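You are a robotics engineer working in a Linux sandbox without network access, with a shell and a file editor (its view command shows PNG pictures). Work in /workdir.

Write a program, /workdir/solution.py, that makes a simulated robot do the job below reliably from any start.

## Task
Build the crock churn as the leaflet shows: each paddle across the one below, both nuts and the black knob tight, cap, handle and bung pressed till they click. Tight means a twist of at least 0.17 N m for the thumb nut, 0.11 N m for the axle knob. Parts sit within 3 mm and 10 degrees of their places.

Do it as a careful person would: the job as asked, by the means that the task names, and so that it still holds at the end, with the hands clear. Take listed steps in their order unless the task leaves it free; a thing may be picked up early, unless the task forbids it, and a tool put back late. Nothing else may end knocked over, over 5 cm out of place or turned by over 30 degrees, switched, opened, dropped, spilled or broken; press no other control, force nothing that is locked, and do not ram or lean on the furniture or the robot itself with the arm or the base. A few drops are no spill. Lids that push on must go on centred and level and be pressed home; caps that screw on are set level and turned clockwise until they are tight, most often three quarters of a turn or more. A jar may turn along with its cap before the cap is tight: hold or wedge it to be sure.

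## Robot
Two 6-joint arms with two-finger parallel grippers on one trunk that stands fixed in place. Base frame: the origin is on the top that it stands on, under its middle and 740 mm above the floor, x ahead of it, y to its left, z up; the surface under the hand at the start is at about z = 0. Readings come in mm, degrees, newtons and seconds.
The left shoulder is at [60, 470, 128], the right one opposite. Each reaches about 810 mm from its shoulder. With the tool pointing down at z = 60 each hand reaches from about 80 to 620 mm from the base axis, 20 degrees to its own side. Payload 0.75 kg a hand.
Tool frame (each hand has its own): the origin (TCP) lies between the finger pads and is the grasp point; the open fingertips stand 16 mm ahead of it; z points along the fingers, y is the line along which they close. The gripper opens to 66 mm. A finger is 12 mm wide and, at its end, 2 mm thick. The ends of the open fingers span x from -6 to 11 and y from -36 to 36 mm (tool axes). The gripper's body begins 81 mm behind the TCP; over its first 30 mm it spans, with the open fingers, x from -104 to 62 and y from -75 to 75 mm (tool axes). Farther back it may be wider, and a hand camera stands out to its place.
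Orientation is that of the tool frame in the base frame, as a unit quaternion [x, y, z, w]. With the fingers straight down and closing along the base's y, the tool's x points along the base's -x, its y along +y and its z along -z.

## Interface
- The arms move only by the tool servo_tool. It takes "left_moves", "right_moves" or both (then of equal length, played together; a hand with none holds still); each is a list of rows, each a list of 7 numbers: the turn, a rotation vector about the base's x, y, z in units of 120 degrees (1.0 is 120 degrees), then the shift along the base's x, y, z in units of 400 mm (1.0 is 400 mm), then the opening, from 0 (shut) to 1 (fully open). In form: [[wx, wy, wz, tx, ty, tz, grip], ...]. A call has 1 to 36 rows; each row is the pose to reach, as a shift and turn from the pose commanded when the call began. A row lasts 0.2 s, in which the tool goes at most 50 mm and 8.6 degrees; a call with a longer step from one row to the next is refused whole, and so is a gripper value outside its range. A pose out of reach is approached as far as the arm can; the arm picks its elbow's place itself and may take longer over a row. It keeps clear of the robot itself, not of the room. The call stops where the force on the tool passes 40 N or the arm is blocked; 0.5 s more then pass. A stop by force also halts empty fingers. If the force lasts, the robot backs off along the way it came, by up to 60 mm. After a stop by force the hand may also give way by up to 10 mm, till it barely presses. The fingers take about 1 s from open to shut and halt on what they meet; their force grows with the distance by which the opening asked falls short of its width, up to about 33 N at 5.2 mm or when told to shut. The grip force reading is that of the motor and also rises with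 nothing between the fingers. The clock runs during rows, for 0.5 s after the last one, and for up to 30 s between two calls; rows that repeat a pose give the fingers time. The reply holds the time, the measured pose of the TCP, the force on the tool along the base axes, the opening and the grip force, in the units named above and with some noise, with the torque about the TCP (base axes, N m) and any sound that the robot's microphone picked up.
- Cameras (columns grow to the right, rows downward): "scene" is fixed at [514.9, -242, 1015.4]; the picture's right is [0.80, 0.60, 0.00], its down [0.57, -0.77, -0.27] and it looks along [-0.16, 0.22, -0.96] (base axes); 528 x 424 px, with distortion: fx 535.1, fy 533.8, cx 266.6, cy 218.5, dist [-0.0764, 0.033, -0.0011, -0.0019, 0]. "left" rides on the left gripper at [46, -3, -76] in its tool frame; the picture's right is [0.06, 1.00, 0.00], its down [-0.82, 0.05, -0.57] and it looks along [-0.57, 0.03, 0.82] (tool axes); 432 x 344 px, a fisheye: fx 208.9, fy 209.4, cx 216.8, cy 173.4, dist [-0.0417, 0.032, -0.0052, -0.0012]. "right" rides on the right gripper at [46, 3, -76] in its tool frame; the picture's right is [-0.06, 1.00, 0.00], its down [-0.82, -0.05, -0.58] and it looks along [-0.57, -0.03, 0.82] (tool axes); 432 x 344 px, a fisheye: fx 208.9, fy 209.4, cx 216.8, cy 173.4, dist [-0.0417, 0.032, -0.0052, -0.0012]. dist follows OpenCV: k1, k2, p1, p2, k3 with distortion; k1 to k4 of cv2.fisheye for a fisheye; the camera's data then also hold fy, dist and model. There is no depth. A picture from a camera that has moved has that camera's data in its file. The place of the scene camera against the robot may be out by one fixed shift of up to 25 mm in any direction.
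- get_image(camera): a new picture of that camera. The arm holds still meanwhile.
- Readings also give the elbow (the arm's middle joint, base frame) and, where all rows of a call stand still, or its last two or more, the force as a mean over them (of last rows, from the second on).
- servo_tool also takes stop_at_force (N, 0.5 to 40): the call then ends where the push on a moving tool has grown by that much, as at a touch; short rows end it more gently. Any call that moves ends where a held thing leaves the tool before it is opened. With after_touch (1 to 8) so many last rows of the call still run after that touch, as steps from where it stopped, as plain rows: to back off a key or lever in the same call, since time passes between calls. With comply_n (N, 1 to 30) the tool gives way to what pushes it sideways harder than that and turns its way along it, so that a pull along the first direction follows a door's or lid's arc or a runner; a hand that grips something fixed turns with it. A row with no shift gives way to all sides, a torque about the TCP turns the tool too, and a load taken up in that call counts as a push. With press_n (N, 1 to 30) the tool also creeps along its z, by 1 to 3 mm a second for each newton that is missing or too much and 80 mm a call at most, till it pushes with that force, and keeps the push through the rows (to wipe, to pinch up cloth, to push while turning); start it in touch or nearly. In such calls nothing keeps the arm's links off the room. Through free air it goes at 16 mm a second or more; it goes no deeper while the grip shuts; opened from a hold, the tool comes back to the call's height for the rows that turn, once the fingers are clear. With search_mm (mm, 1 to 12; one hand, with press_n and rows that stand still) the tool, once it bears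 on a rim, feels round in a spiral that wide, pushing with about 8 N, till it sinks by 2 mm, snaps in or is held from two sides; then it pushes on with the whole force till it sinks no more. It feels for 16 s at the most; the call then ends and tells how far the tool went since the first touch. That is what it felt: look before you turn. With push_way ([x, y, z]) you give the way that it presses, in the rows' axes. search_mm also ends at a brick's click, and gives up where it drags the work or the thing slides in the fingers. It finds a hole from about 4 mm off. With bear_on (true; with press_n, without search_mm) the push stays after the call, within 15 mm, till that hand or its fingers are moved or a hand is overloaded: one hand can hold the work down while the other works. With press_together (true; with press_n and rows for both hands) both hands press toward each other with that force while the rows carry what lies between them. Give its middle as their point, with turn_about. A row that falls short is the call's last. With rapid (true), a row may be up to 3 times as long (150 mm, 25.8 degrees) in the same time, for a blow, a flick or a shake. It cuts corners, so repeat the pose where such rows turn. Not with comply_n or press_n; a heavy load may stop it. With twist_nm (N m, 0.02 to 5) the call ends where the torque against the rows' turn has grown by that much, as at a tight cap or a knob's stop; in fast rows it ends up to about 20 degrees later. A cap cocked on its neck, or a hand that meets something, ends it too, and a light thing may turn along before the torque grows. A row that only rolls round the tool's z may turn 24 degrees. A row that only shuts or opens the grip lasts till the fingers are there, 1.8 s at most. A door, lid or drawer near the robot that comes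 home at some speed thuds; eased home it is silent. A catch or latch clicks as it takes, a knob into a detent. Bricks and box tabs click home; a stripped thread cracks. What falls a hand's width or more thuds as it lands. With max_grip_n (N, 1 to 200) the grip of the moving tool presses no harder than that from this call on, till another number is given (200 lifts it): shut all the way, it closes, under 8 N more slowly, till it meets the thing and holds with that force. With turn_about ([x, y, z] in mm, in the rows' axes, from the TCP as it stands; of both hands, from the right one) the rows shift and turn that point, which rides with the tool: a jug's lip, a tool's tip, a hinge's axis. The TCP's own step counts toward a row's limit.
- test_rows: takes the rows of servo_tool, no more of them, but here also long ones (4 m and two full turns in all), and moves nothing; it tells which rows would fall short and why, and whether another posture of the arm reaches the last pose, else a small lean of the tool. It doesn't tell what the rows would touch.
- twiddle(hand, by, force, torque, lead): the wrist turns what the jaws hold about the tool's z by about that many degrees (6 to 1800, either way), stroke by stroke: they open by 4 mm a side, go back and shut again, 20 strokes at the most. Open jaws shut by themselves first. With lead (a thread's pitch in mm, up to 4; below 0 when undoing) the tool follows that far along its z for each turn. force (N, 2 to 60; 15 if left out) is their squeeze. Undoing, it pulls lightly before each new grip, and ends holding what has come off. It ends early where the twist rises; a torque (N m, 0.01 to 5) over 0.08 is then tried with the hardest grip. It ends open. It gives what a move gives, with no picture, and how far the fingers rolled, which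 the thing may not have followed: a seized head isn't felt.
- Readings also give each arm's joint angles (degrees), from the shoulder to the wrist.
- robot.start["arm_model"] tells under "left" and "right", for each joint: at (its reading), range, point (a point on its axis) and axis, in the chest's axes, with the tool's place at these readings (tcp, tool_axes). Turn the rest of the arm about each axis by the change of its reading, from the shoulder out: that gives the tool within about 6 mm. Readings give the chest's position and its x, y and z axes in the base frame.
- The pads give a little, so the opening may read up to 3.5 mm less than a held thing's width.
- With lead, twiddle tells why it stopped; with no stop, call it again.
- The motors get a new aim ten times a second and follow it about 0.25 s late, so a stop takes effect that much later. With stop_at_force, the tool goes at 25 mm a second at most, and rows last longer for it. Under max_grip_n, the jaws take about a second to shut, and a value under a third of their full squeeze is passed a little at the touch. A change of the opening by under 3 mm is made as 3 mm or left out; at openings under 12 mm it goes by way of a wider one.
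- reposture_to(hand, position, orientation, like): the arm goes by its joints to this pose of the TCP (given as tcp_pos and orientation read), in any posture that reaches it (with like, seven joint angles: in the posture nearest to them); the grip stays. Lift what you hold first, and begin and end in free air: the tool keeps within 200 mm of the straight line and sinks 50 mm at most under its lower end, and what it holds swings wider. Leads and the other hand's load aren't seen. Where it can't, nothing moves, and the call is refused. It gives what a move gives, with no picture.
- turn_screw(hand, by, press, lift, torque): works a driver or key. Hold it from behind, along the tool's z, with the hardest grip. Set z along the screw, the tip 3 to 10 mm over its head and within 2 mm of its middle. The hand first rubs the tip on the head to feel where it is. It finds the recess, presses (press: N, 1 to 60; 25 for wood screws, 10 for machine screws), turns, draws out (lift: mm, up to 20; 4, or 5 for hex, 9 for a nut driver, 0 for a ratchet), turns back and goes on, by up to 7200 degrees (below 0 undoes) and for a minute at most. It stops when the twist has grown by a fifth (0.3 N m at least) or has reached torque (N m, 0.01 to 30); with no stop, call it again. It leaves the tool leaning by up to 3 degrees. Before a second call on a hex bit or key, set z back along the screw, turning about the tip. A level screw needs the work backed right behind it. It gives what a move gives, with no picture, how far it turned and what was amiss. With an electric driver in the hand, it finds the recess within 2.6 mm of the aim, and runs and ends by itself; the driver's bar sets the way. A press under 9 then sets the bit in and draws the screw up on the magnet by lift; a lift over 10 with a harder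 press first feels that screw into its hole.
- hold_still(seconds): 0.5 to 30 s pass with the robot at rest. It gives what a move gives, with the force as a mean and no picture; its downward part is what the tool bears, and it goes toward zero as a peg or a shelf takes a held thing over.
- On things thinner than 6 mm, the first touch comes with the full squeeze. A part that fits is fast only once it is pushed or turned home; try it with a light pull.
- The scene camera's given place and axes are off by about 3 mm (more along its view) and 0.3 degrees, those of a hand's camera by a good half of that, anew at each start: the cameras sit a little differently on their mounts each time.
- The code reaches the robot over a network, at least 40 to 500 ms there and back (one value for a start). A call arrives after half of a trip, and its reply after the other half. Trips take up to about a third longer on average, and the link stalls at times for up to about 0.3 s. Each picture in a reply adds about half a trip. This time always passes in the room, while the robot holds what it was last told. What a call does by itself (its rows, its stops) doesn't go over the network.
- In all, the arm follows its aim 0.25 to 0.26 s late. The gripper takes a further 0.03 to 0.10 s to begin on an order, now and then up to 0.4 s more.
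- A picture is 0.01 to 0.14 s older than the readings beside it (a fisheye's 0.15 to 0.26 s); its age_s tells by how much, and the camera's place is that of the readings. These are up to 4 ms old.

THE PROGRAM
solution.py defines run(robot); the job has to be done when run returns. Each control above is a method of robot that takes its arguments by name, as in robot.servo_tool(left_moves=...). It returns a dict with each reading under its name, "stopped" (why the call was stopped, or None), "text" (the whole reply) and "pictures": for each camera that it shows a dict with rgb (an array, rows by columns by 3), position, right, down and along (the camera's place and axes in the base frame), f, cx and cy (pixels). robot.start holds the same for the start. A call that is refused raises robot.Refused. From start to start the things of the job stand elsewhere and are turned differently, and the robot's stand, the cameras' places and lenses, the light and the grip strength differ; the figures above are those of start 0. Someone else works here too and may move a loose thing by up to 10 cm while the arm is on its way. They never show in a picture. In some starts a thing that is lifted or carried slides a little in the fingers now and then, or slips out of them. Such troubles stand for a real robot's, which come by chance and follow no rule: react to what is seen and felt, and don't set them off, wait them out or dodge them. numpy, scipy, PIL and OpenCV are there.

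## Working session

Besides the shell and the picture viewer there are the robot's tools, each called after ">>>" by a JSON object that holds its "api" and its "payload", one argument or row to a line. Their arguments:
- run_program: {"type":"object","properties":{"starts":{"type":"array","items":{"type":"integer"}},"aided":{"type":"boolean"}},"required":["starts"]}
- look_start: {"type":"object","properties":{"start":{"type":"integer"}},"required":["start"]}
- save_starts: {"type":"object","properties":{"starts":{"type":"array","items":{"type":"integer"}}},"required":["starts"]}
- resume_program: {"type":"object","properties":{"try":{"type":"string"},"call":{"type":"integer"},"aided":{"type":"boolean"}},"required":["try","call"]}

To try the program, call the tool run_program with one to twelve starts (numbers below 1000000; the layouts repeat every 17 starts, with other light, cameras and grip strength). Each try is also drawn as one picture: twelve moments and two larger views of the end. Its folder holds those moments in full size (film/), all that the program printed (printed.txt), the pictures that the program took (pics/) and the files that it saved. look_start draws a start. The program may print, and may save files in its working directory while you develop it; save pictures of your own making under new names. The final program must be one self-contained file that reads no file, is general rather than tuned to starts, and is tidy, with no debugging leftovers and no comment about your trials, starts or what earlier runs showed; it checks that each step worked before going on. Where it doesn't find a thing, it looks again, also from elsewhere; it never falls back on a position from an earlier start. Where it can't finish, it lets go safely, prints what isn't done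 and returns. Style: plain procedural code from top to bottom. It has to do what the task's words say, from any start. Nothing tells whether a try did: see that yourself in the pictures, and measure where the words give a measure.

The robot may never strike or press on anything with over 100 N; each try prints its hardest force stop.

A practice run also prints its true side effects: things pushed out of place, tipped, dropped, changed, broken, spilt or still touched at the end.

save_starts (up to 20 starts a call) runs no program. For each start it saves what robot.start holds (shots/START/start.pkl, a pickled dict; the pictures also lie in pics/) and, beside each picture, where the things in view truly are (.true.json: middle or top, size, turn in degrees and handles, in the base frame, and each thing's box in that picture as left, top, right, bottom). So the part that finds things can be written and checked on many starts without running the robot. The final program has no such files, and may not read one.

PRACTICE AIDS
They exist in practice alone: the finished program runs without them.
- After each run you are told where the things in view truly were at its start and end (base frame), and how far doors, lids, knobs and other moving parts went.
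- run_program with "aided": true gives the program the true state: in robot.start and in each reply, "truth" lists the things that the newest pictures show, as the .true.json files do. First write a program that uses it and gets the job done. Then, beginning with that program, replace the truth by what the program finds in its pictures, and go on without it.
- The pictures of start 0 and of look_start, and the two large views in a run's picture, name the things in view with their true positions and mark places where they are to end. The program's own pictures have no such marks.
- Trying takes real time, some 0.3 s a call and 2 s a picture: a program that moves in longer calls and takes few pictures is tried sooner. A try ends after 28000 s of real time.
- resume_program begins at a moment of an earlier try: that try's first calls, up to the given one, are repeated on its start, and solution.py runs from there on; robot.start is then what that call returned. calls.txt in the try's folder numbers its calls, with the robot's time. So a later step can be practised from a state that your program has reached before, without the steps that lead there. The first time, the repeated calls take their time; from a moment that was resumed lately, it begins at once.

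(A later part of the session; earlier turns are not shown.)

```bash
cd /workdir && ./show 030_start217 490 612 200
```

```text
 492.2 #210 travel right miss [-0.4  1.3  0.8]
 492.2 #211 see_held paddle 0.63 [ 9.83  0.5  18.89] rot [  43.7    2.2 -139.5] gap 22.4
 494.6 #212 go right miss [-0.2  1.4 -1.9] F [-2.6, -0.9, -1.0] [-287.2 29.0 24.1 | tilt 0.1 -0.2 yaw -91.0] 
 496.5 #213 go right miss [-0.5 -0.9  5.3] F [-1.5, -0.5, 3.1] [-287.6 26.4 24.4 | tilt 0.0 0.6 yaw -91.5] 
 497.7 #214 set_jaws 38.0 -> 37.6 
 500.2 #215 go right miss [0.1 0.3 4.3] F [0.3, -0.4, -0.9]  
 500.2 #215 plan_way paddle right cost 34 
 504.3 #216 travel right miss [-0.7 -2.6  3.3]
 504.3 #217 see_lying paddle True 0.78 [-288.1 28.6 22.0 | tilt 0.0 0.0 yaw -91.3]
 509.2 #219 dip h 15.4 at 14.1 err -0.55 -0.43 -> tool [-289.8 23.7 54.2 | tilt -0.7 -1.6 yaw 81.4] Fz 1 
 509.2 #219 settle askew [ 0.1 -0.1 -0. ]
 509.2 #220 see_lying paddle True 0.64 [-288.5 28.2 22.0 | tilt 0.0 0.0 yaw -91.4]
 509.2 #220 settle askew [0.  0.1 0. ]
 512.1 #221 dip h 0.0 at 0.3 err 1.61 0.53 -> tool [-288.2 27.1 40.2 | tilt 0.1 0.2 yaw 81.2] Fz 0 
 513.5 #222 set_jaws 0.0 -> 22.4 
 515.8 #223 go right miss [ 0.3 -1.4 -1. ] F [8.4, 3.7, -1.1] [-288.5 25.2 50.7 | tilt 0.1 0.5 yaw -91.4] 
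 515.8 #224 see_held paddle 0.58 [ 1.81 -0.05 17.8 ] rot [ -0.4  -0.1 172.9] gap 22.4
 519.8 #225 travel right miss [ 0.1 -0.   0.4]
 519.8 #226 see_held paddle 0.52 [ 1.95  0.07 17.38] rot [ -1.1   0.3 172.6] gap 22.4
 519.8 #226 see_landmark 0.73 [317.2 -56.5 136.3   8. ]
 519.8 #226 see_built shaft 0.45 [-0.4 -0.3 6.9 | tilt 0.3 -0.5 yaw 179.4]
 524.6 #228 dip h 18.0 at 18.4 err 1.21 0.25 -> [0.5 -0.2 123.3 | tilt -0.2 1.7 yaw -90.7] Fz 1 
 524.6 #228 settle askew [-0.   0.4 -0. ]
 524.6 #229 see_held paddle 0.57 [ 2.38  0.07 16.96] rot [  0.3   0.4 172.8] gap 22.4
 524.6 #229 see_landmark 0.74 [316.8 -56.8 136.3   8.5]
 524.6 #229 see_built shaft 0.47 [-0.9 0.2 6.9 | tilt 1.0 -0.8 yaw 179.0]
 530.2 #231 dip h 18.0 at 17.6 err 0.41 -0.22 -> [0.7 -0.9 122.5 | tilt 0.6 1.2 yaw -90.9] Fz -3 
 530.2 #231 settle askew [-0.  0. -0.]
 533.7 #232 dip h -7.0 at -8.0 err -0.51 -0.03 -> [0.6 -1.3 96.8 | tilt 1.4 -1.5 yaw -90.9] Fz -1 
 533.7 #232 touch paddle 0 0 -> 31.5 (entry 39.5)
 536.7 #233 go right miss [ 0.4 -2.4  4.8] F [5.4, 8.6, 8.2] [1.0 -3.8 67.1 | tilt 1.3 -1.0 yaw -90.9] 
 538.0 #234 set_jaws 32.0 -> 32.0 
 540.8 #235 go right miss [-0.1  0.1  2. ] F [-1.3, -1.6, -3.1]  
 543.1 #236 travel right miss [-0.7  0.3  2.3]
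 543.1 #237 see_landmark 0.84 [317.  -55.  136.3   8.5]
 543.1 #237 see_built paddle 0.69 [-0.6 -0.9 64.9 | tilt 1.6 -0.4 yaw -90.6]
 543.1 #237 check paddle None TRUTH 
----- 5 plate
 543.1 #237 plan_way plate right cost 35 
 548.0 #238 travel right miss [ 0.8 -1.6 -0.5]
 548.0 #239 see_lying plate True 0.65 [-240.9 30.8 12.0 | tilt 0.0 0.0 yaw 0.2]
 552.9 #241 dip h 14.4 at 11.5 err 1.50 -0.47 -> tool [-242.3 -8.4 51.5 | tilt -0.4 -0.6 yaw 45.3] Fz 0 
 552.9 #241 settle askew [-0.4 -0.1  0. ]
 552.9 #242 see_lying plate True 0.56 [-241.4 30.0 12.0 | tilt 0.0 0.0 yaw -0.2]
 552.9 #242 settle askew [-0.3  0.3  0. ]
 555.8 #243 dip h 0.0 at -1.0 err -0.72 0.74 -> tool [-243.2 -9.8 39.1 | tilt -0.4 -0.3 yaw 45.4] Fz 1 
 557.2 #244 set_jaws 0.0 -> 24.8 
 559.6 #245 go right miss [ 2.   2.1 -4.7] F [0.0, -0.6, -5.3] [-238.7 32.8 38.9 | tilt -0.6 -0.8 yaw -0.4] 
 559.6 #246 see_held plate 0.64 [ 29.7  -26.04  26.99] rot [ 0.9  0.1 45.3] gap 24.8
 564.2 #247 travel right miss [-4.  -0.3  1.4]
 564.2 #248 see_held plate 0.64 [ 29.8  -26.13  26.98] rot [ 0.8  0.3 45.3] gap 24.8
 564.2 #248 see_landmark 0.00 [317.2 -54.2 136.3   8.5]
 568.7 #250 dip h 20.0 at 17.0 err 1.01 -0.65 -> [0.3 1.0 121.5 | tilt -0.1 1.3 yaw 0.1] Fz -6 
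 568.7 #250 settle askew [-0.4  0.   0. ]
 568.7 #251 see_held plate 0.66 [ 29.77 -26.26  27.04] rot [ 0.6  0.4 45.3] gap 24.8
 568.7 #251 see_landmark 0.00 [317.2 -54.2 136.3   8.5]
 568.7 #251 settle askew [-0.3  0.2  0. ]
 572.9 #252 dip h -7.0 at -1.8 err -1.34 1.31 -> [-0.0 -1.8 102.7 | tilt 0.4 0.1 yaw -0.0] Fz -2 
 575.1 #253 dip h -11.0 at -1.8 err -1.30 1.32 -> [0.0 -1.7 102.7 | tilt 0.3 0.0 yaw -0.0] Fz 10 
 575.1 #253 touch plate 0 0 -> 18.2 (entry 20.0)
 578.0 #254 dip h 22.0 at 15.4 err -1.23 1.29 -> [0.1 -2.1 119.9 | tilt -0.1 2.6 yaw -0.0] Fz 1 
 578.0 #255 see_held plate 0.62 [ 30.   -26.27  26.59] rot [ 1.6  0.3 45.4] gap 24.8
 578.0 #255 see_landmark 0.57 [ 238.5 -113.4  114.4    8.5]
 584.4 #257 dip h 20.0 at 16.8 err 0.03 -0.10 -> [0.1 -0.2 121.3 | tilt -1.4 1.3 yaw -0.1] Fz -2 
 584.4 #257 settle askew [-0.5 -0.5  0. ]
 587.9 #258 dip h -7.0 at -5.9 err -0.33 -0.24 -> [-0.6 0.2 98.6 | tilt 0.6 -1.5 yaw 0.2] Fz -2 
 587.9 #258 touch plate 0 0 -> 14.1 (entry 20.0)
 590.3 #259 go right miss [ 0.3 -0.7  5. ] F [-0.3, -0.2, 0.8] [-0.2 -0.6 86.3 | tilt 0.5 -1.2 yaw 0.1] 
 591.6 #260 set_jaws 34.0 -> 33.7 
 594.2 #261 go right miss [ 1.4 -0.5  3.9] F [2.7, 3.8, -0.1]  
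 596.9 #262 travel right miss [0.4 0.6 4.6]
 596.9 #263 see_landmark 0.25 [ 238.5 -113.4  114.4    8.5]
TROUBLE the churn is not where it was @ 596.9 #263 put_in/check/cover/inspect/see_churn []
Trouble with the plate: the churn is not where it was.
 598.9 #264 set_jaws 66.0 -> 66.0 
 601.6 #265 go right miss [0.3 0.6 3.7] F [1.9, 4.5, 2.1]  
 603.5 #266 travel right miss [-0.4 -1.2 -0.9]
 603.5 #267 see_landmark 0.00 [ 238.5 -113.4  114.4    8.5]
TROUBLE the churn is not where it was @ 603.5 #267 recover/look_at_seat/inspect/see_churn []
Trouble with the plate: the churn is not where it was.
 605.4 #268 set_jaws 66.0 -> 66.0 
 608.0 #269 go right miss [0.3 0.2 1.4] F [-1.4, -1.1, -1.0]  
 610.1 #270 travel right miss [-0.2  0.1 -0. ]
 610.1 #271 see_landmark 0.00 [ 238.5 -113.4  114.4    8.5]
TROUBLE the churn is not where it was @ 610.1 #271 recover/look_at_seat/inspect/see_churn []
Trouble with the plate: the churn is not where it was.
 612.0 #272 set_jaws 66.0 -> 66.0 
```

```bash
cd /workdir && ./show 030_start207 455 860 170 | grep -v "askew\|see_held plate 0.[67]\|dip h 2[02]" | head -150
```

```text
 457.7 #207 go right miss [ 0.1 -2.2  0.3] F [4.3, 6.6, 0.8]  
 459.8 #208 travel right miss [ 2.2 -0.3 -0.9]
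 459.8 #209 see_landmark 0.80 [309.9 -52.3 134.8  10. ]
 459.8 #209 see_built paddle 0.72 [-0.0 -0.7 65.4 | tilt -1.3 0.2 yaw -86.4]
 459.8 #209 check paddle None TRUTH 
----- 5 plate
 459.8 #209 plan_way plate right cost 36 
 464.6 #210 travel right miss [-0.3 -2.2 -1. ]
 464.6 #211 see_lying plate True 0.78 [-240.0 28.9 12.0 | tilt 0.0 0.0 yaw -0.2]
 469.3 #213 dip h 14.4 at 13.7 err -0.14 -0.42 -> tool [-239.1 -12.3 53.8 | tilt -0.3 -1.5 yaw 134.8] Fz 1 
 469.3 #214 see_lying plate True 0.77 [-240.0 29.0 12.0 | tilt 0.0 0.0 yaw -0.1]
 472.1 #215 dip h 0.0 at -2.0 err 0.25 1.14 -> tool [-237.6 -8.6 37.9 | tilt 0.4 0.5 yaw 134.8] Fz -0 
 473.5 #216 set_jaws 0.0 -> 24.8 
 476.0 #217 go right miss [-0.6  0.2 -3.3] F [4.2, 2.2, -4.7] [-240.6 28.9 40.6 | tilt 0.4 0.3 yaw 0.1] 
 480.4 #219 travel right miss [-1.2  1.2  1.5]
 480.4 #220 see_landmark 0.63 [ 206.6 -157.1  134.9   10. ]
 488.2 #223 see_landmark 0.64 [310.6 -53.1 142.5  10.1]
 497.7 #226 dip h -7.0 at -0.1 err -0.64 -1.98 -> [-1.0 -1.8 104.4 | tilt 0.7 0.7 yaw -0.3] Fz 1 
 497.7 #226 touch plate 0 0 -> 19.9 (entry 20.0)
 500.3 #228 see_landmark 0.00 [310.6 -53.1 142.5  10.1]
 504.3 #229 dip h -7.0 at -0.7 err -0.35 -0.80 -> [-0.3 -0.8 103.8 | tilt 0.0 0.7 yaw -0.5] Fz -1 
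 504.3 #229 touch plate 0 0 -> 19.3 (entry 20.0)
 507.0 #231 see_landmark 0.00 [310.6 -53.1 142.5  10.1]
 511.3 #232 dip h -7.0 at -0.5 err 0.95 -0.24 -> [-1.6 1.4 103.9 | tilt 0.3 0.1 yaw -0.3] Fz 2 
 511.3 #232 touch plate 1.1 0 -> 19.4 (entry 20.0)
 514.0 #234 see_landmark 0.00 [310.6 -53.1 142.5  10.1]
 518.3 #235 dip h -7.0 at -0.9 err 0.64 -0.12 -> [0.2 -0.3 103.7 | tilt -0.5 0.7 yaw -0.1] Fz -0 
 518.3 #235 touch plate -1.1 0 -> 19.2 (entry 20.0)
 521.0 #237 see_landmark 0.00 [310.6 -53.1 142.5  10.1]
 525.4 #238 dip h -7.0 at -0.4 err -0.16 -0.25 -> [0.7 0.5 104.1 | tilt -0.1 0.2 yaw -0.1] Fz 1 
 525.4 #238 touch plate 0 1.1 -> 19.6 (entry 20.0)
 528.0 #240 see_landmark 0.00 [310.6 -53.1 142.5  10.1]
 532.4 #241 dip h -7.0 at -0.6 err 0.23 0.50 -> [-0.5 -0.3 103.9 | tilt 0.2 0.5 yaw 0.0] Fz -2 
 532.4 #241 touch plate 0 -1.1 -> 19.4 (entry 20.0)
 535.0 #243 see_landmark 0.00 [310.6 -53.1 142.5  10.1]
 539.6 #244 dip h -7.0 at -0.9 err -0.89 0.30 -> [0.7 -0.2 103.6 | tilt -0.1 0.2 yaw 0.1] Fz 7 
 539.6 #244 touch plate 0 0 -> 19.1 (entry 20.0)
 542.4 #246 see_landmark 0.00 [310.6 -53.1 142.5  10.1]
 546.9 #247 dip h -7.0 at 0.0 err 0.07 0.39 -> [-1.2 1.8 104.3 | tilt 0.3 -0.3 yaw 0.0] Fz 3 
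 546.9 #247 touch plate 2 0 -> 19.8 (entry 20.0)
 549.6 #249 see_landmark 0.00 [310.6 -53.1 142.5  10.1]
 554.1 #250 dip h -7.0 at -0.9 err -0.16 -0.20 -> [1.4 -1.6 103.8 | tilt -0.6 0.8 yaw -0.0] Fz 4 
 554.1 #250 touch plate -2 0 -> 19.3 (entry 20.0)
TROUBLE the plate does not go on @ 556.7 #251 put_in/engage []
Trouble with the plate: the plate does not go on.
 558.6 #252 go right miss [ 0.6 -0.6  0.9] F [0.1, 0.3, -0.9] [0.0 -1.1 137.2 | tilt -0.5 3.3 yaw 0.1] 
 562.7 #253 travel right miss [ 3.8 -1.2  1.7]
 565.5 #255 go right miss [ 0.9  1.2 -0.3] F [-3.0, -2.2, -2.0] [-231.8 61.8 15.7 | tilt -0.2 -0.1 yaw -7.6] 
 567.8 #256 go right miss [-0.1  0.5  2.7] F [0.2, 0.4, 2.4] [-233.0 61.0 11.6 | tilt 0.2 0.0 yaw -7.7] 
 569.1 #257 set_jaws 40.0 -> 39.8 
 571.5 #258 go right miss [ 0.7 -1.8  3.4] F [2.6, 1.2, -2.1]  
 572.6 #259 set_jaws 39.8 -> 39.8 
 575.3 #260 go right miss [ 0.5 -0.8  4.1] F [2.6, 1.6, -0.9]  
 575.3 #260 recover lying finished False
 575.3 #260 plan_way plate right cost 36 
 577.2 #261 travel right miss [-0.3 -1.2  1.5]
 577.2 #262 see_lying plate True 0.81 [-233.1 60.9 11.9 | tilt 0.0 0.0 yaw -7.5]
 581.9 #264 dip h 14.4 at 13.9 err 0.75 0.71 -> tool [-237.1 21.2 53.8 | tilt -0.5 -1.1 yaw 127.4] Fz 1 
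 581.9 #265 see_lying plate True 0.76 [-232.9 61.3 11.9 | tilt 0.0 0.0 yaw -7.5]
 584.7 #266 dip h 0.0 at -0.9 err -0.08 -0.00 -> tool [-236.2 22.5 39.0 | tilt 0.2 0.1 yaw 127.6] Fz 0 
 586.2 #267 set_jaws 0.0 -> 24.8 
 588.6 #268 go right miss [ 0.5  1.6 -3.7] F [-0.5, -0.5, -4.6] [-232.5 63.1 39.3 | tilt -0.0 -0.3 yaw -7.4] 
 593.4 #270 travel right miss [-1.5  1.7  0.6]
 593.4 #271 see_landmark 0.00 [310.9 -52.5 142.5  10.1]
 597.9 #274 see_landmark 0.00 [310.9 -52.5 142.5  10.1]
 602.1 #275 dip h -7.0 at -0.9 err 1.30 0.53 -> [-0.6 1.4 103.6 | tilt 0.1 -0.3 yaw -0.1] Fz -5 
 602.1 #275 touch plate 0 0 -> 19.1 (entry 20.0)
 604.7 #277 see_landmark 0.00 [310.9 -52.5 142.5  10.1]
 609.1 #278 dip h -7.0 at -1.8 err 0.40 -0.17 -> [-0.4 0.3 102.7 | tilt -0.1 -0.5 yaw -0.1] Fz 1 
 610.9 #279 dip h -11.0 at -1.9 err 0.30 -0.29 -> [-0.4 0.2 102.6 | tilt -0.1 -0.5 yaw -0.1] Fz 6 
 610.9 #279 touch plate 0 0 -> 18.1 (entry 20.0)
 613.8 #281 see_landmark 0.00 [310.9 -52.5 142.5  10.1]
 618.4 #282 dip h -7.0 at -0.8 err 0.92 0.33 -> [-1.2 1.7 103.6 | tilt -0.1 -1.2 yaw 0.1] Fz 2 
 618.4 #282 touch plate 1.1 0 -> 19.1 (entry 20.0)
 621.0 #284 see_landmark 0.00 [310.9 -52.5 142.5  10.1]
 625.4 #285 dip h -7.0 at -1.0 err -0.14 -0.21 -> [0.7 -0.9 103.5 | tilt -0.6 -0.6 yaw -0.0] Fz 4 
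 625.4 #285 touch plate -1.1 0 -> 19.0 (entry 20.0)
 628.0 #287 see_landmark 0.00 [310.9 -52.5 142.5  10.1]
 632.6 #288 dip h -7.0 at -0.8 err 0.48 0.15 -> [0.5 1.3 103.7 | tilt -0.2 -1.6 yaw -0.1] Fz -1 
 632.6 #288 touch plate 0 1.1 -> 19.2 (entry 20.0)
 635.4 #290 see_landmark 0.00 [310.9 -52.5 142.5  10.1]
 639.6 #291 dip h -7.0 at -0.7 err -0.63 -0.76 -> [-0.9 -1.7 103.8 | tilt 0.1 -0.9 yaw -0.1] Fz 5 
 639.6 #291 touch plate 0 -1.1 -> 19.3 (entry 20.0)
 642.2 #293 see_landmark 0.00 [310.9 -52.5 142.5  10.1]
 646.7 #294 dip h -7.0 at -0.9 err 0.52 0.02 -> [-0.4 0.5 103.6 | tilt -0.3 -1.3 yaw 0.0] Fz 4 
 646.7 #294 touch plate 0 0 -> 19.1 (entry 20.0)
 649.4 #296 see_landmark 0.00 [310.9 -52.5 142.5  10.1]
 653.8 #297 dip h -7.0 at -0.6 err -0.48 -0.40 -> [-1.4 0.9 103.8 | tilt 0.2 -1.6 yaw -0.1] Fz 3 
 653.8 #297 touch plate 2 0 -> 19.3 (entry 20.0)
 656.6 #299 see_landmark 0.00 [310.9 -52.5 142.5  10.1]
 661.2 #300 dip h -7.0 at -1.5 err 0.01 0.22 -> [1.6 -1.2 103.1 | tilt -0.8 -0.6 yaw 0.2] Fz 6 
 661.2 #300 touch plate -2 0 -> 18.6 (entry 20.0)
TROUBLE the plate does not go on @ 663.9 #301 put_in/engage []
Trouble with the plate: the plate does not go on.
 665.9 #302 go right miss [ 0.5 -1.  -1.3] F [4.5, 8.0, 1.9] [0.7 -0.5 135.1 | tilt -0.9 1.5 yaw 0.2] 
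 670.5 #303 travel right miss [-0.6 -3.7 -0.8]
 673.3 #305 go right miss [ 0.4 -0.7 -0.6] F [-2.3, -1.3, -2.0] [-232.4 60.7 15.4 | tilt -0.1 -0.2 yaw -7.6] 
 675.5 #306 go right miss [-0.3 -1.3  2.8] F [6.9, 4.3, 4.3] [-233.3 59.9 11.6 | tilt 0.1 0.2 yaw -7.5] 
 676.8 #307 set_jaws 40.0 -> 39.8 
 679.2 #308 go right miss [ 0.1 -1.9  5.2] F [-5.4, -3.1, -2.9]  
 680.3 #309 set_jaws 39.8 -> 39.8 
 683.0 #310 go right miss [-0.1 -2.   5.6] F [4.0, 3.0, -0.3]  
 683.0 #310 recover lying finished False
 683.0 #310 plan_way plate right cost 36 
 685.0 #311 travel right miss [1.5 0.  1. ]
 685.0 #312 see_lying plate True 0.78 [-233.7 59.6 11.9 | tilt 0.0 0.0 yaw -7.4]
 689.9 #314 dip h 14.4 at 14.3 err -0.15 0.88 -> tool [-237.0 19.3 54.2 | tilt -0.4 -1.5 yaw 127.6] Fz -1 
 689.9 #315 see_lying plate True 0.77 [-233.3 60.3 11.9 | tilt 0.0 0.0 yaw -7.5]
 692.7 #316 dip h 0.0 at 0.5 err -0.79 -0.80 -> tool [-236.8 20.5 40.4 | tilt 0.1 -0.1 yaw 127.6] Fz -1 
 694.7 #317 set_jaws 0.0 -> 24.8 
 696.9 #318 go right miss [ 0.2 -1.1  2.9] F [0.0, -0.5, -3.9] [-233.6 59.6 44.0 | tilt 0.2 0.5 yaw -7.6] 
 701.3 #320 travel right miss [-0.4  1.4 -1.4]
 701.3 #321 see_landmark 0.00 [310.9 -52.4 142.4  10.2]
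 705.7 #324 see_landmark 0.00 [310.9 -52.4 142.4  10.2]
 710.1 #325 dip h -7.0 at -0.4 err 0.38 -0.07 -> [-0.3 0.3 104.1 | tilt 0.4 -0.1 yaw -0.2] Fz -7 
 710.1 #325 touch plate 0 0 -> 19.6 (entry 20.0)
 712.9 #327 see_landmark 0.00 [310.9 -52.4 142.4  10.2]
 717.3 #328 dip h -7.0 at -0.8 err 0.65 -0.13 -> [-0.6 0.4 103.7 | tilt -0.1 0.4 yaw -0.2] Fz -0 
 717.3 #328 touch plate 0 0 -> 19.2 (entry 20.0)
 720.0 #330 see_landmark 0.00 [310.9 -52.4 142.4  10.2]
 724.5 #331 dip h -7.0 at -0.9 err 0.14 0.25 -> [-0.7 1.1 103.6 | tilt 0.1 -0.3 yaw -0.2] Fz 3 
 724.5 #331 touch plate 1.1 0 -> 19.1 (entry 20.0)
 727.3 #333 see_landmark 0.00 [310.9 -52.4 142.4  10.2]
 731.7 #334 dip h -7.0 at -0.9 err 0.25 0.16 -> [0.7 -0.4 103.7 | tilt -0.4 0.0 yaw -0.2] Fz 2 
 731.7 #334 touch plate -1.1 0 -> 19.2 (entry 20.0)
 734.3 #336 see_landmark 0.00 [310.9 -52.4 142.4  10.2]
 738.7 #337 dip h -7.0 at -0.7 err 0.32 0.59 -> [1.0 1.4 103.8 | tilt -0.3 -0.5 yaw -0.1] Fz -1 
 738.7 #337 touch plate 0 1.1 -> 19.3 (entry 20.0)
 741.5 #339 see_landmark 0.00 [310.9 -52.4 142.4  10.2]
 745.9 #340 dip h -7.0 at -0.7 err 0.57 0.26 -> [-1.0 -0.2 103.8 | tilt 0.3 0.0 yaw -0.1] Fz 2 
 745.9 #340 touch plate 0 -1.1 -> 19.3 (entry 20.0)
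 748.5 #342 see_landmark 0.00 [310.9 -52.4 142.4  10.2]
 752.9 #343 dip h -7.0 at -0.7 err 0.22 0.03 -> [-0.1 0.2 103.8 | tilt -0.3 -0.2 yaw -0.1] Fz 2 
 752.9 #343 touch plate 0 0 -> 19.3 (entry 20.0)
 755.6 #345 see_landmark 0.00 [310.9 -52.4 142.4  10.2]
 760.2 #346 dip h -7.0 at -0.7 err 0.01 0.16 -> [-1.3 1.6 103.7 | tilt 0.2 -0.6 yaw 0.1] Fz -0 
 760.2 #346 touch plate 2 0 -> 19.2 (entry 20.0)
 762.8 #348 see_landmark 0.00 [310.9 -52.4 142.4  10.2]
 767.2 #349 dip h -7.0 at -1.2 err 0.24 -0.00 -> [1.3 -1.2 103.4 | tilt -0.7 0.1 yaw 0.1] Fz 5 
 767.2 #349 touch plate -2 0 -> 18.9 (entry 20.0)
TROUBLE the plate does not go on @ 769.9 #350 put_in/engage []
Trouble with the plate: the plate does not go on.
 771.7 #351 go right miss [0.5 0.5 2.3] F [0.9, 1.7, -1.3] [0.6 -0.6 138.8 | tilt -0.8 2.6 yaw 0.2] 
 775.9 #352 travel right miss [ 1.7 -1.5  3. ]
 778.6 #354 go right miss [0.5 0.5 0.4] F [1.8, 0.0, -0.8] [-232.7 60.9 16.3 | tilt -0.0 -0.0 yaw -7.7] 
 780.9 #355 go right miss [ 0.1 -0.1  2.8] F [7.1, 3.8, 4.8] [-233.2 60.3 11.8 | tilt 0.1 -0.1 yaw -7.7] 
 782.1 #356 set_jaws 40.0 -> 39.8 
 784.6 #357 go right miss [ 0.  -1.9  3.4] F [2.1, 1.4, -2.8]  
 785.6 #358 set_jaws 39.8 -> 39.8 
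 788.6 #359 go right miss [-0.6 -1.3  3.7] F [3.8, 2.5, -1.3]  
```

```bash
cd /workdir && for s in 220 221; do echo == $s; grep -h "see_landmark\|^-----" runs/030_start$s/trace.txt | awk '/^-----/{print; next} {gsub(/[\[\]]/," "); y=$7; x=$5; yy=$6; if (p=="" || (y-p)^2>1 || (x-px)^2+(yy-py)^2>9) {print $1,$2,$4,$5,$6,$7; p=y; px=x; py=yy}}' | tr '\n' ';' | cut -c1-1500; echo; done
```

```text
== 220
22.9 #9 0.91 324.6 -53.8 135.2;34.7 #14 0.91 318.2 -57.9 135.2;----- 0 shaft;----- 1 paddle;----- 2 paddle;----- 3 paddle;----- 4 paddle;416.1 #201 0.74 317.2 -61. 135.6;----- 5 plate;----- 6 nut;644.3 #333 0.70 317.5 -64. 135.;702.5 #382 0.80 313.9 -74.4 117.5;----- 7 nut;----- 8 pinion;1020.5 #591 0.76 315.9 -71.9 116.7;----- 9 cap;----- 10 wheel;----- 11 knob;----- 12 handle;----- 13 bung;

== 221
30.3 #10 0.91 295.2 25.3 46.;43.8 #15 0.91 290.6 31.6 46.;----- 0 shaft;----- 1 paddle;----- 2 paddle;----- 3 paddle;280.6 #111 0.77 287. 31.3 46.1;----- 4 paddle;----- 5 plate;----- 6 nut;604.8 #262 0.77 286. 30.2 47.3;728.0 #336 0.75 283.1 27.4 49.;----- 7 nut;892.4 #423 0.76 283.9 28.6 47.8;----- 8 pinion;----- 9 cap;----- 10 wheel;----- 11 knob;1330.1 #657 0.76 283. 27.5 44.4;1438.6 #726 0.80 278.7 26.4 40.;1492.4 #765 0.82 277.3 26.5 38.2;1545.3 #803 0.79 273.7 25.6 34.9;1567.8 #816 0.74 271.7 25.1 33.5;----- 12 handle;----- 13 bung;
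```

```bash
cd /workdir && ./show 030_start220 644 706 190 | grep -v askew
```

```text
 644.3 #332 roll by -102 roll -153.9 Tz -0.10 gap 38.0 gf 0.0 tool [-70.3 -0.8 111.6 | tilt -0.1 2.0 yaw -112.0] 
 644.3 #333 see_landmark 0.70 [317.5 -64.  135.    7.3]
 644.3 #333 see_built nut 0.72 [-70.5 -0.7 97.8 | tilt 0.4 -0.5 yaw 0.3]
 647.2 #334 dip h 7.0 at 8.0 err 1.29 0.06 -> tool [-70.1 0.0 121.9 | tilt 0.1 0.8 yaw -112.5] Fz -1 
 648.9 #335 dip h 0.0 at 0.4 err 0.60 0.25 -> tool [-70.0 0.8 114.4 | tilt 0.1 1.9 yaw -112.5] Fz 1 
 650.8 #336 set_jaws 0.0 -> 24.4 
 652.4 #337 roll by 76 roll -78.0 Tz 0.11 gap 24.4 gf 8.6 tool [-69.0 -0.4 114.5 | tilt 0.0 1.9 yaw 171.8] 
 654.0 #338 roll by 76 roll -2.7 Tz 0.12 gap 24.4 gf 8.4 tool [-70.0 -1.4 114.3 | tilt -0.1 2.0 yaw 96.4] 
 655.5 #339 roll by 76 roll 73.0 Tz 0.14 gap 24.5 gf 8.4 tool [-71.2 -0.7 114.3 | tilt 0.1 2.1 yaw 20.5] 
 657.5 #340 roll by 76 roll 149.8 Tz 0.12 gap 22.7 gf 9.6 tool [-70.7 0.3 111.4 | tilt -0.0 2.4 yaw -56.2] 
 658.6 #341 set_jaws 37.5 -> 37.7 
 660.3 #342 roll by -102 roll 49.2 Tz -0.12 gap 37.7 gf 0.0 tool [-72.0 -0.0 111.9 | tilt -0.1 2.2 yaw 44.3] 
 662.0 #343 roll by -102 roll -52.3 Tz -0.14 gap 37.7 gf 0.0 tool [-69.5 -1.4 114.1 | tilt -0.1 2.0 yaw 146.1] 
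 663.8 #344 roll by -102 roll -153.9 Tz -0.10 gap 37.6 gf 0.0 tool [-69.8 -0.2 111.3 | tilt -0.1 2.0 yaw -112.3] 
 663.8 #345 see_landmark 0.70 [316.7 -63.3 134.8   7.3]
 663.8 #345 see_built nut 0.72 [-71.4 -0.9 96.6 | tilt -0.1 -0.3 yaw 0.3]
 666.5 #346 dip h 7.0 at 6.3 err 0.21 -0.65 -> tool [-70.0 0.6 120.3 | tilt 0.1 1.0 yaw -112.0] Fz 0 
 668.2 #347 dip h 0.0 at -0.9 err -0.37 -0.68 -> tool [-69.8 1.2 113.1 | tilt 0.2 2.1 yaw -112.0] Fz 2 
 669.3 #348 set_jaws 0.0 -> 23.4 
 670.2 #349 roll by 11 roll -143.4 Tz 0.12 gap 23.3 gf 33.2 tool [-69.6 2.0 112.9 | tilt 0.1 2.4 yaw -122.7] 
 671.1 #350 roll by 11 roll -132.3 Tz 0.13 gap 23.3 gf 33.2 tool [-69.2 1.8 113.1 | tilt 0.2 2.2 yaw -133.7] 
 672.1 #351 roll by 11 roll -121.1 Tz 0.12 gap 23.3 gf 32.6 tool [-68.9 1.4 113.1 | tilt 0.2 2.1 yaw -144.8] 
 673.0 #352 roll by 11 roll -110.4 Tz 0.11 gap 23.3 gf 32.5 tool [-68.5 0.9 112.9 | tilt 0.2 2.2 yaw -155.6] 
 673.9 #353 roll by 11 roll -99.4 Tz 0.11 gap 23.3 gf 32.9 tool [-68.4 0.5 112.8 | tilt 0.2 2.2 yaw -166.5] 
 674.8 #354 roll by 11 roll -88.3 Tz 0.10 gap 23.3 gf 33.2 tool [-68.5 0.1 113.0 | tilt 0.2 2.2 yaw -177.6] 
 675.7 #355 roll by 11 roll -77.4 Tz 0.13 gap 23.2 gf 33.2 tool [-68.6 -0.3 112.9 | tilt 0.1 2.2 yaw 171.5] 
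 676.8 #356 roll by 11 roll -66.1 Tz 0.10 gap 22.4 gf 33.1 tool [-68.9 -0.4 112.7 | tilt -0.1 2.2 yaw 160.3] 
 677.7 #357 roll by 11 roll -55.7 Tz 0.14 gap 22.3 gf 32.7 tool [-69.2 -0.6 112.7 | tilt 0.0 2.1 yaw 149.8] 
 678.8 #358 roll by 11 roll -44.3 Tz 0.13 gap 22.3 gf 33.2 tool [-69.8 -1.2 112.8 | tilt -0.1 2.2 yaw 138.4] 
 679.6 #359 roll by 11 roll -33.2 Tz 0.11 gap 22.3 gf 33.3 tool [-70.2 -1.5 112.7 | tilt 0.0 2.5 yaw 127.2] 
 680.7 #360 roll by 11 roll -22.4 Tz 0.12 gap 22.3 gf 32.4 tool [-70.5 -1.6 112.7 | tilt -0.0 2.5 yaw 116.3] 
 681.6 #361 roll by 11 roll -11.2 Tz 0.08 gap 22.3 gf 33.3 tool [-70.9 -1.8 112.7 | tilt 0.0 2.3 yaw 105.1] 
 682.5 #362 roll by 11 roll -0.5 Tz 0.11 gap 22.2 gf 33.4 tool [-71.5 -1.8 112.7 | tilt -0.1 2.5 yaw 94.4] 
 683.4 #363 roll by 11 roll 10.5 Tz 0.08 gap 22.2 gf 32.8 tool [-72.0 -1.8 112.6 | tilt 0.0 2.5 yaw 83.3] 
 684.3 #364 roll by 11 roll 21.5 Tz 0.10 gap 22.2 gf 33.4 tool [-72.4 -1.6 112.8 | tilt -0.1 2.4 yaw 72.3] 
 685.2 #365 roll by 11 roll 32.4 Tz 0.10 gap 22.3 gf 33.1 tool [-72.9 -1.5 112.8 | tilt 0.0 2.5 yaw 61.3] 
 686.1 #366 roll by 11 roll 43.6 Tz 0.13 gap 22.3 gf 33.2 tool [-73.2 -1.4 112.7 | tilt -0.1 2.6 yaw 50.0] 
 687.1 #367 roll by 11 roll 54.3 Tz 0.12 gap 22.3 gf 32.5 tool [-73.7 -1.3 112.7 | tilt 0.0 2.6 yaw 39.2] 
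 688.0 #368 roll by 11 roll 65.2 Tz 0.07 gap 22.3 gf 32.9 tool [-74.0 -1.2 112.6 | tilt 0.1 2.7 yaw 28.3] 
 688.9 #369 roll by 11 roll 76.2 Tz 0.14 gap 22.3 gf 32.8 tool [-74.2 -0.9 112.6 | tilt -0.1 2.6 yaw 17.3] 
 689.8 #370 roll by 11 roll 87.2 Tz 0.16 gap 22.4 gf 32.9 tool [-74.6 -0.4 112.3 | tilt 0.1 2.7 yaw 6.2] 
 690.7 #371 roll by 3 roll 90.1 Tz 0.13 gap 22.4 gf 32.7 tool [-74.7 -0.4 112.3 | tilt 0.0 2.6 yaw 3.3] 
 691.6 #372 roll by 11 roll 101.1 Tz 0.10 gap 22.4 gf 32.9 tool [-74.7 -0.1 112.4 | tilt 0.1 2.7 yaw -7.8] 
 692.5 #373 roll by 11 roll 112.2 Tz 0.11 gap 22.3 gf 32.4 tool [-74.3 0.6 112.4 | tilt 0.1 2.6 yaw -18.7] 
 693.5 #374 roll by 11 roll 123.4 Tz 0.11 gap 22.3 gf 33.0 tool [-74.1 1.0 112.5 | tilt 0.1 2.7 yaw -29.9] 
 694.4 #375 roll by 11 roll 134.4 Tz 0.12 gap 22.3 gf 32.8 tool [-74.0 1.4 112.4 | tilt 0.0 2.6 yaw -40.9] 
 695.3 #376 roll by 11 roll 145.4 Tz 0.12 gap 22.3 gf 32.5 tool [-73.6 1.6 112.3 | tilt 0.1 2.6 yaw -51.9] 
 696.2 #377 roll by 11 roll 156.5 Tz 0.14 gap 22.3 gf 32.8 tool [-72.9 1.8 112.4 | tilt 0.0 2.7 yaw -62.8] 
 697.3 #378 set_jaws 37.5 -> 37.3 
 699.0 #379 roll by -104 roll 53.6 Tz -0.30 gap 36.7 gf 0.1 tool [-98.4 -2.5 114.9 | tilt -1.2 1.7 yaw 37.7] 
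 700.7 #380 roll by -104 roll -50.2 Tz -0.08 gap 36.1 gf 0.0 tool [-91.1 -5.8 116.4 | tilt -0.9 0.9 yaw 142.2] 
 702.5 #381 roll by -104 roll -154.2 Tz -0.09 gap 37.3 gf 0.0 tool [-66.8 0.9 113.6 | tilt 0.2 2.1 yaw -111.5] 
 702.5 #382 see_landmark 0.80 [313.9 -74.4 117.5   7.3]
 702.5 #382 see_built nut 0.63 [-70.5 -2.2 96.2 | tilt -0.3 -0.2 yaw 0.3]
 704.9 #383 go right miss [-0.8  0.8  1.1] F [-3.3, -4.1, -3.5]  
```

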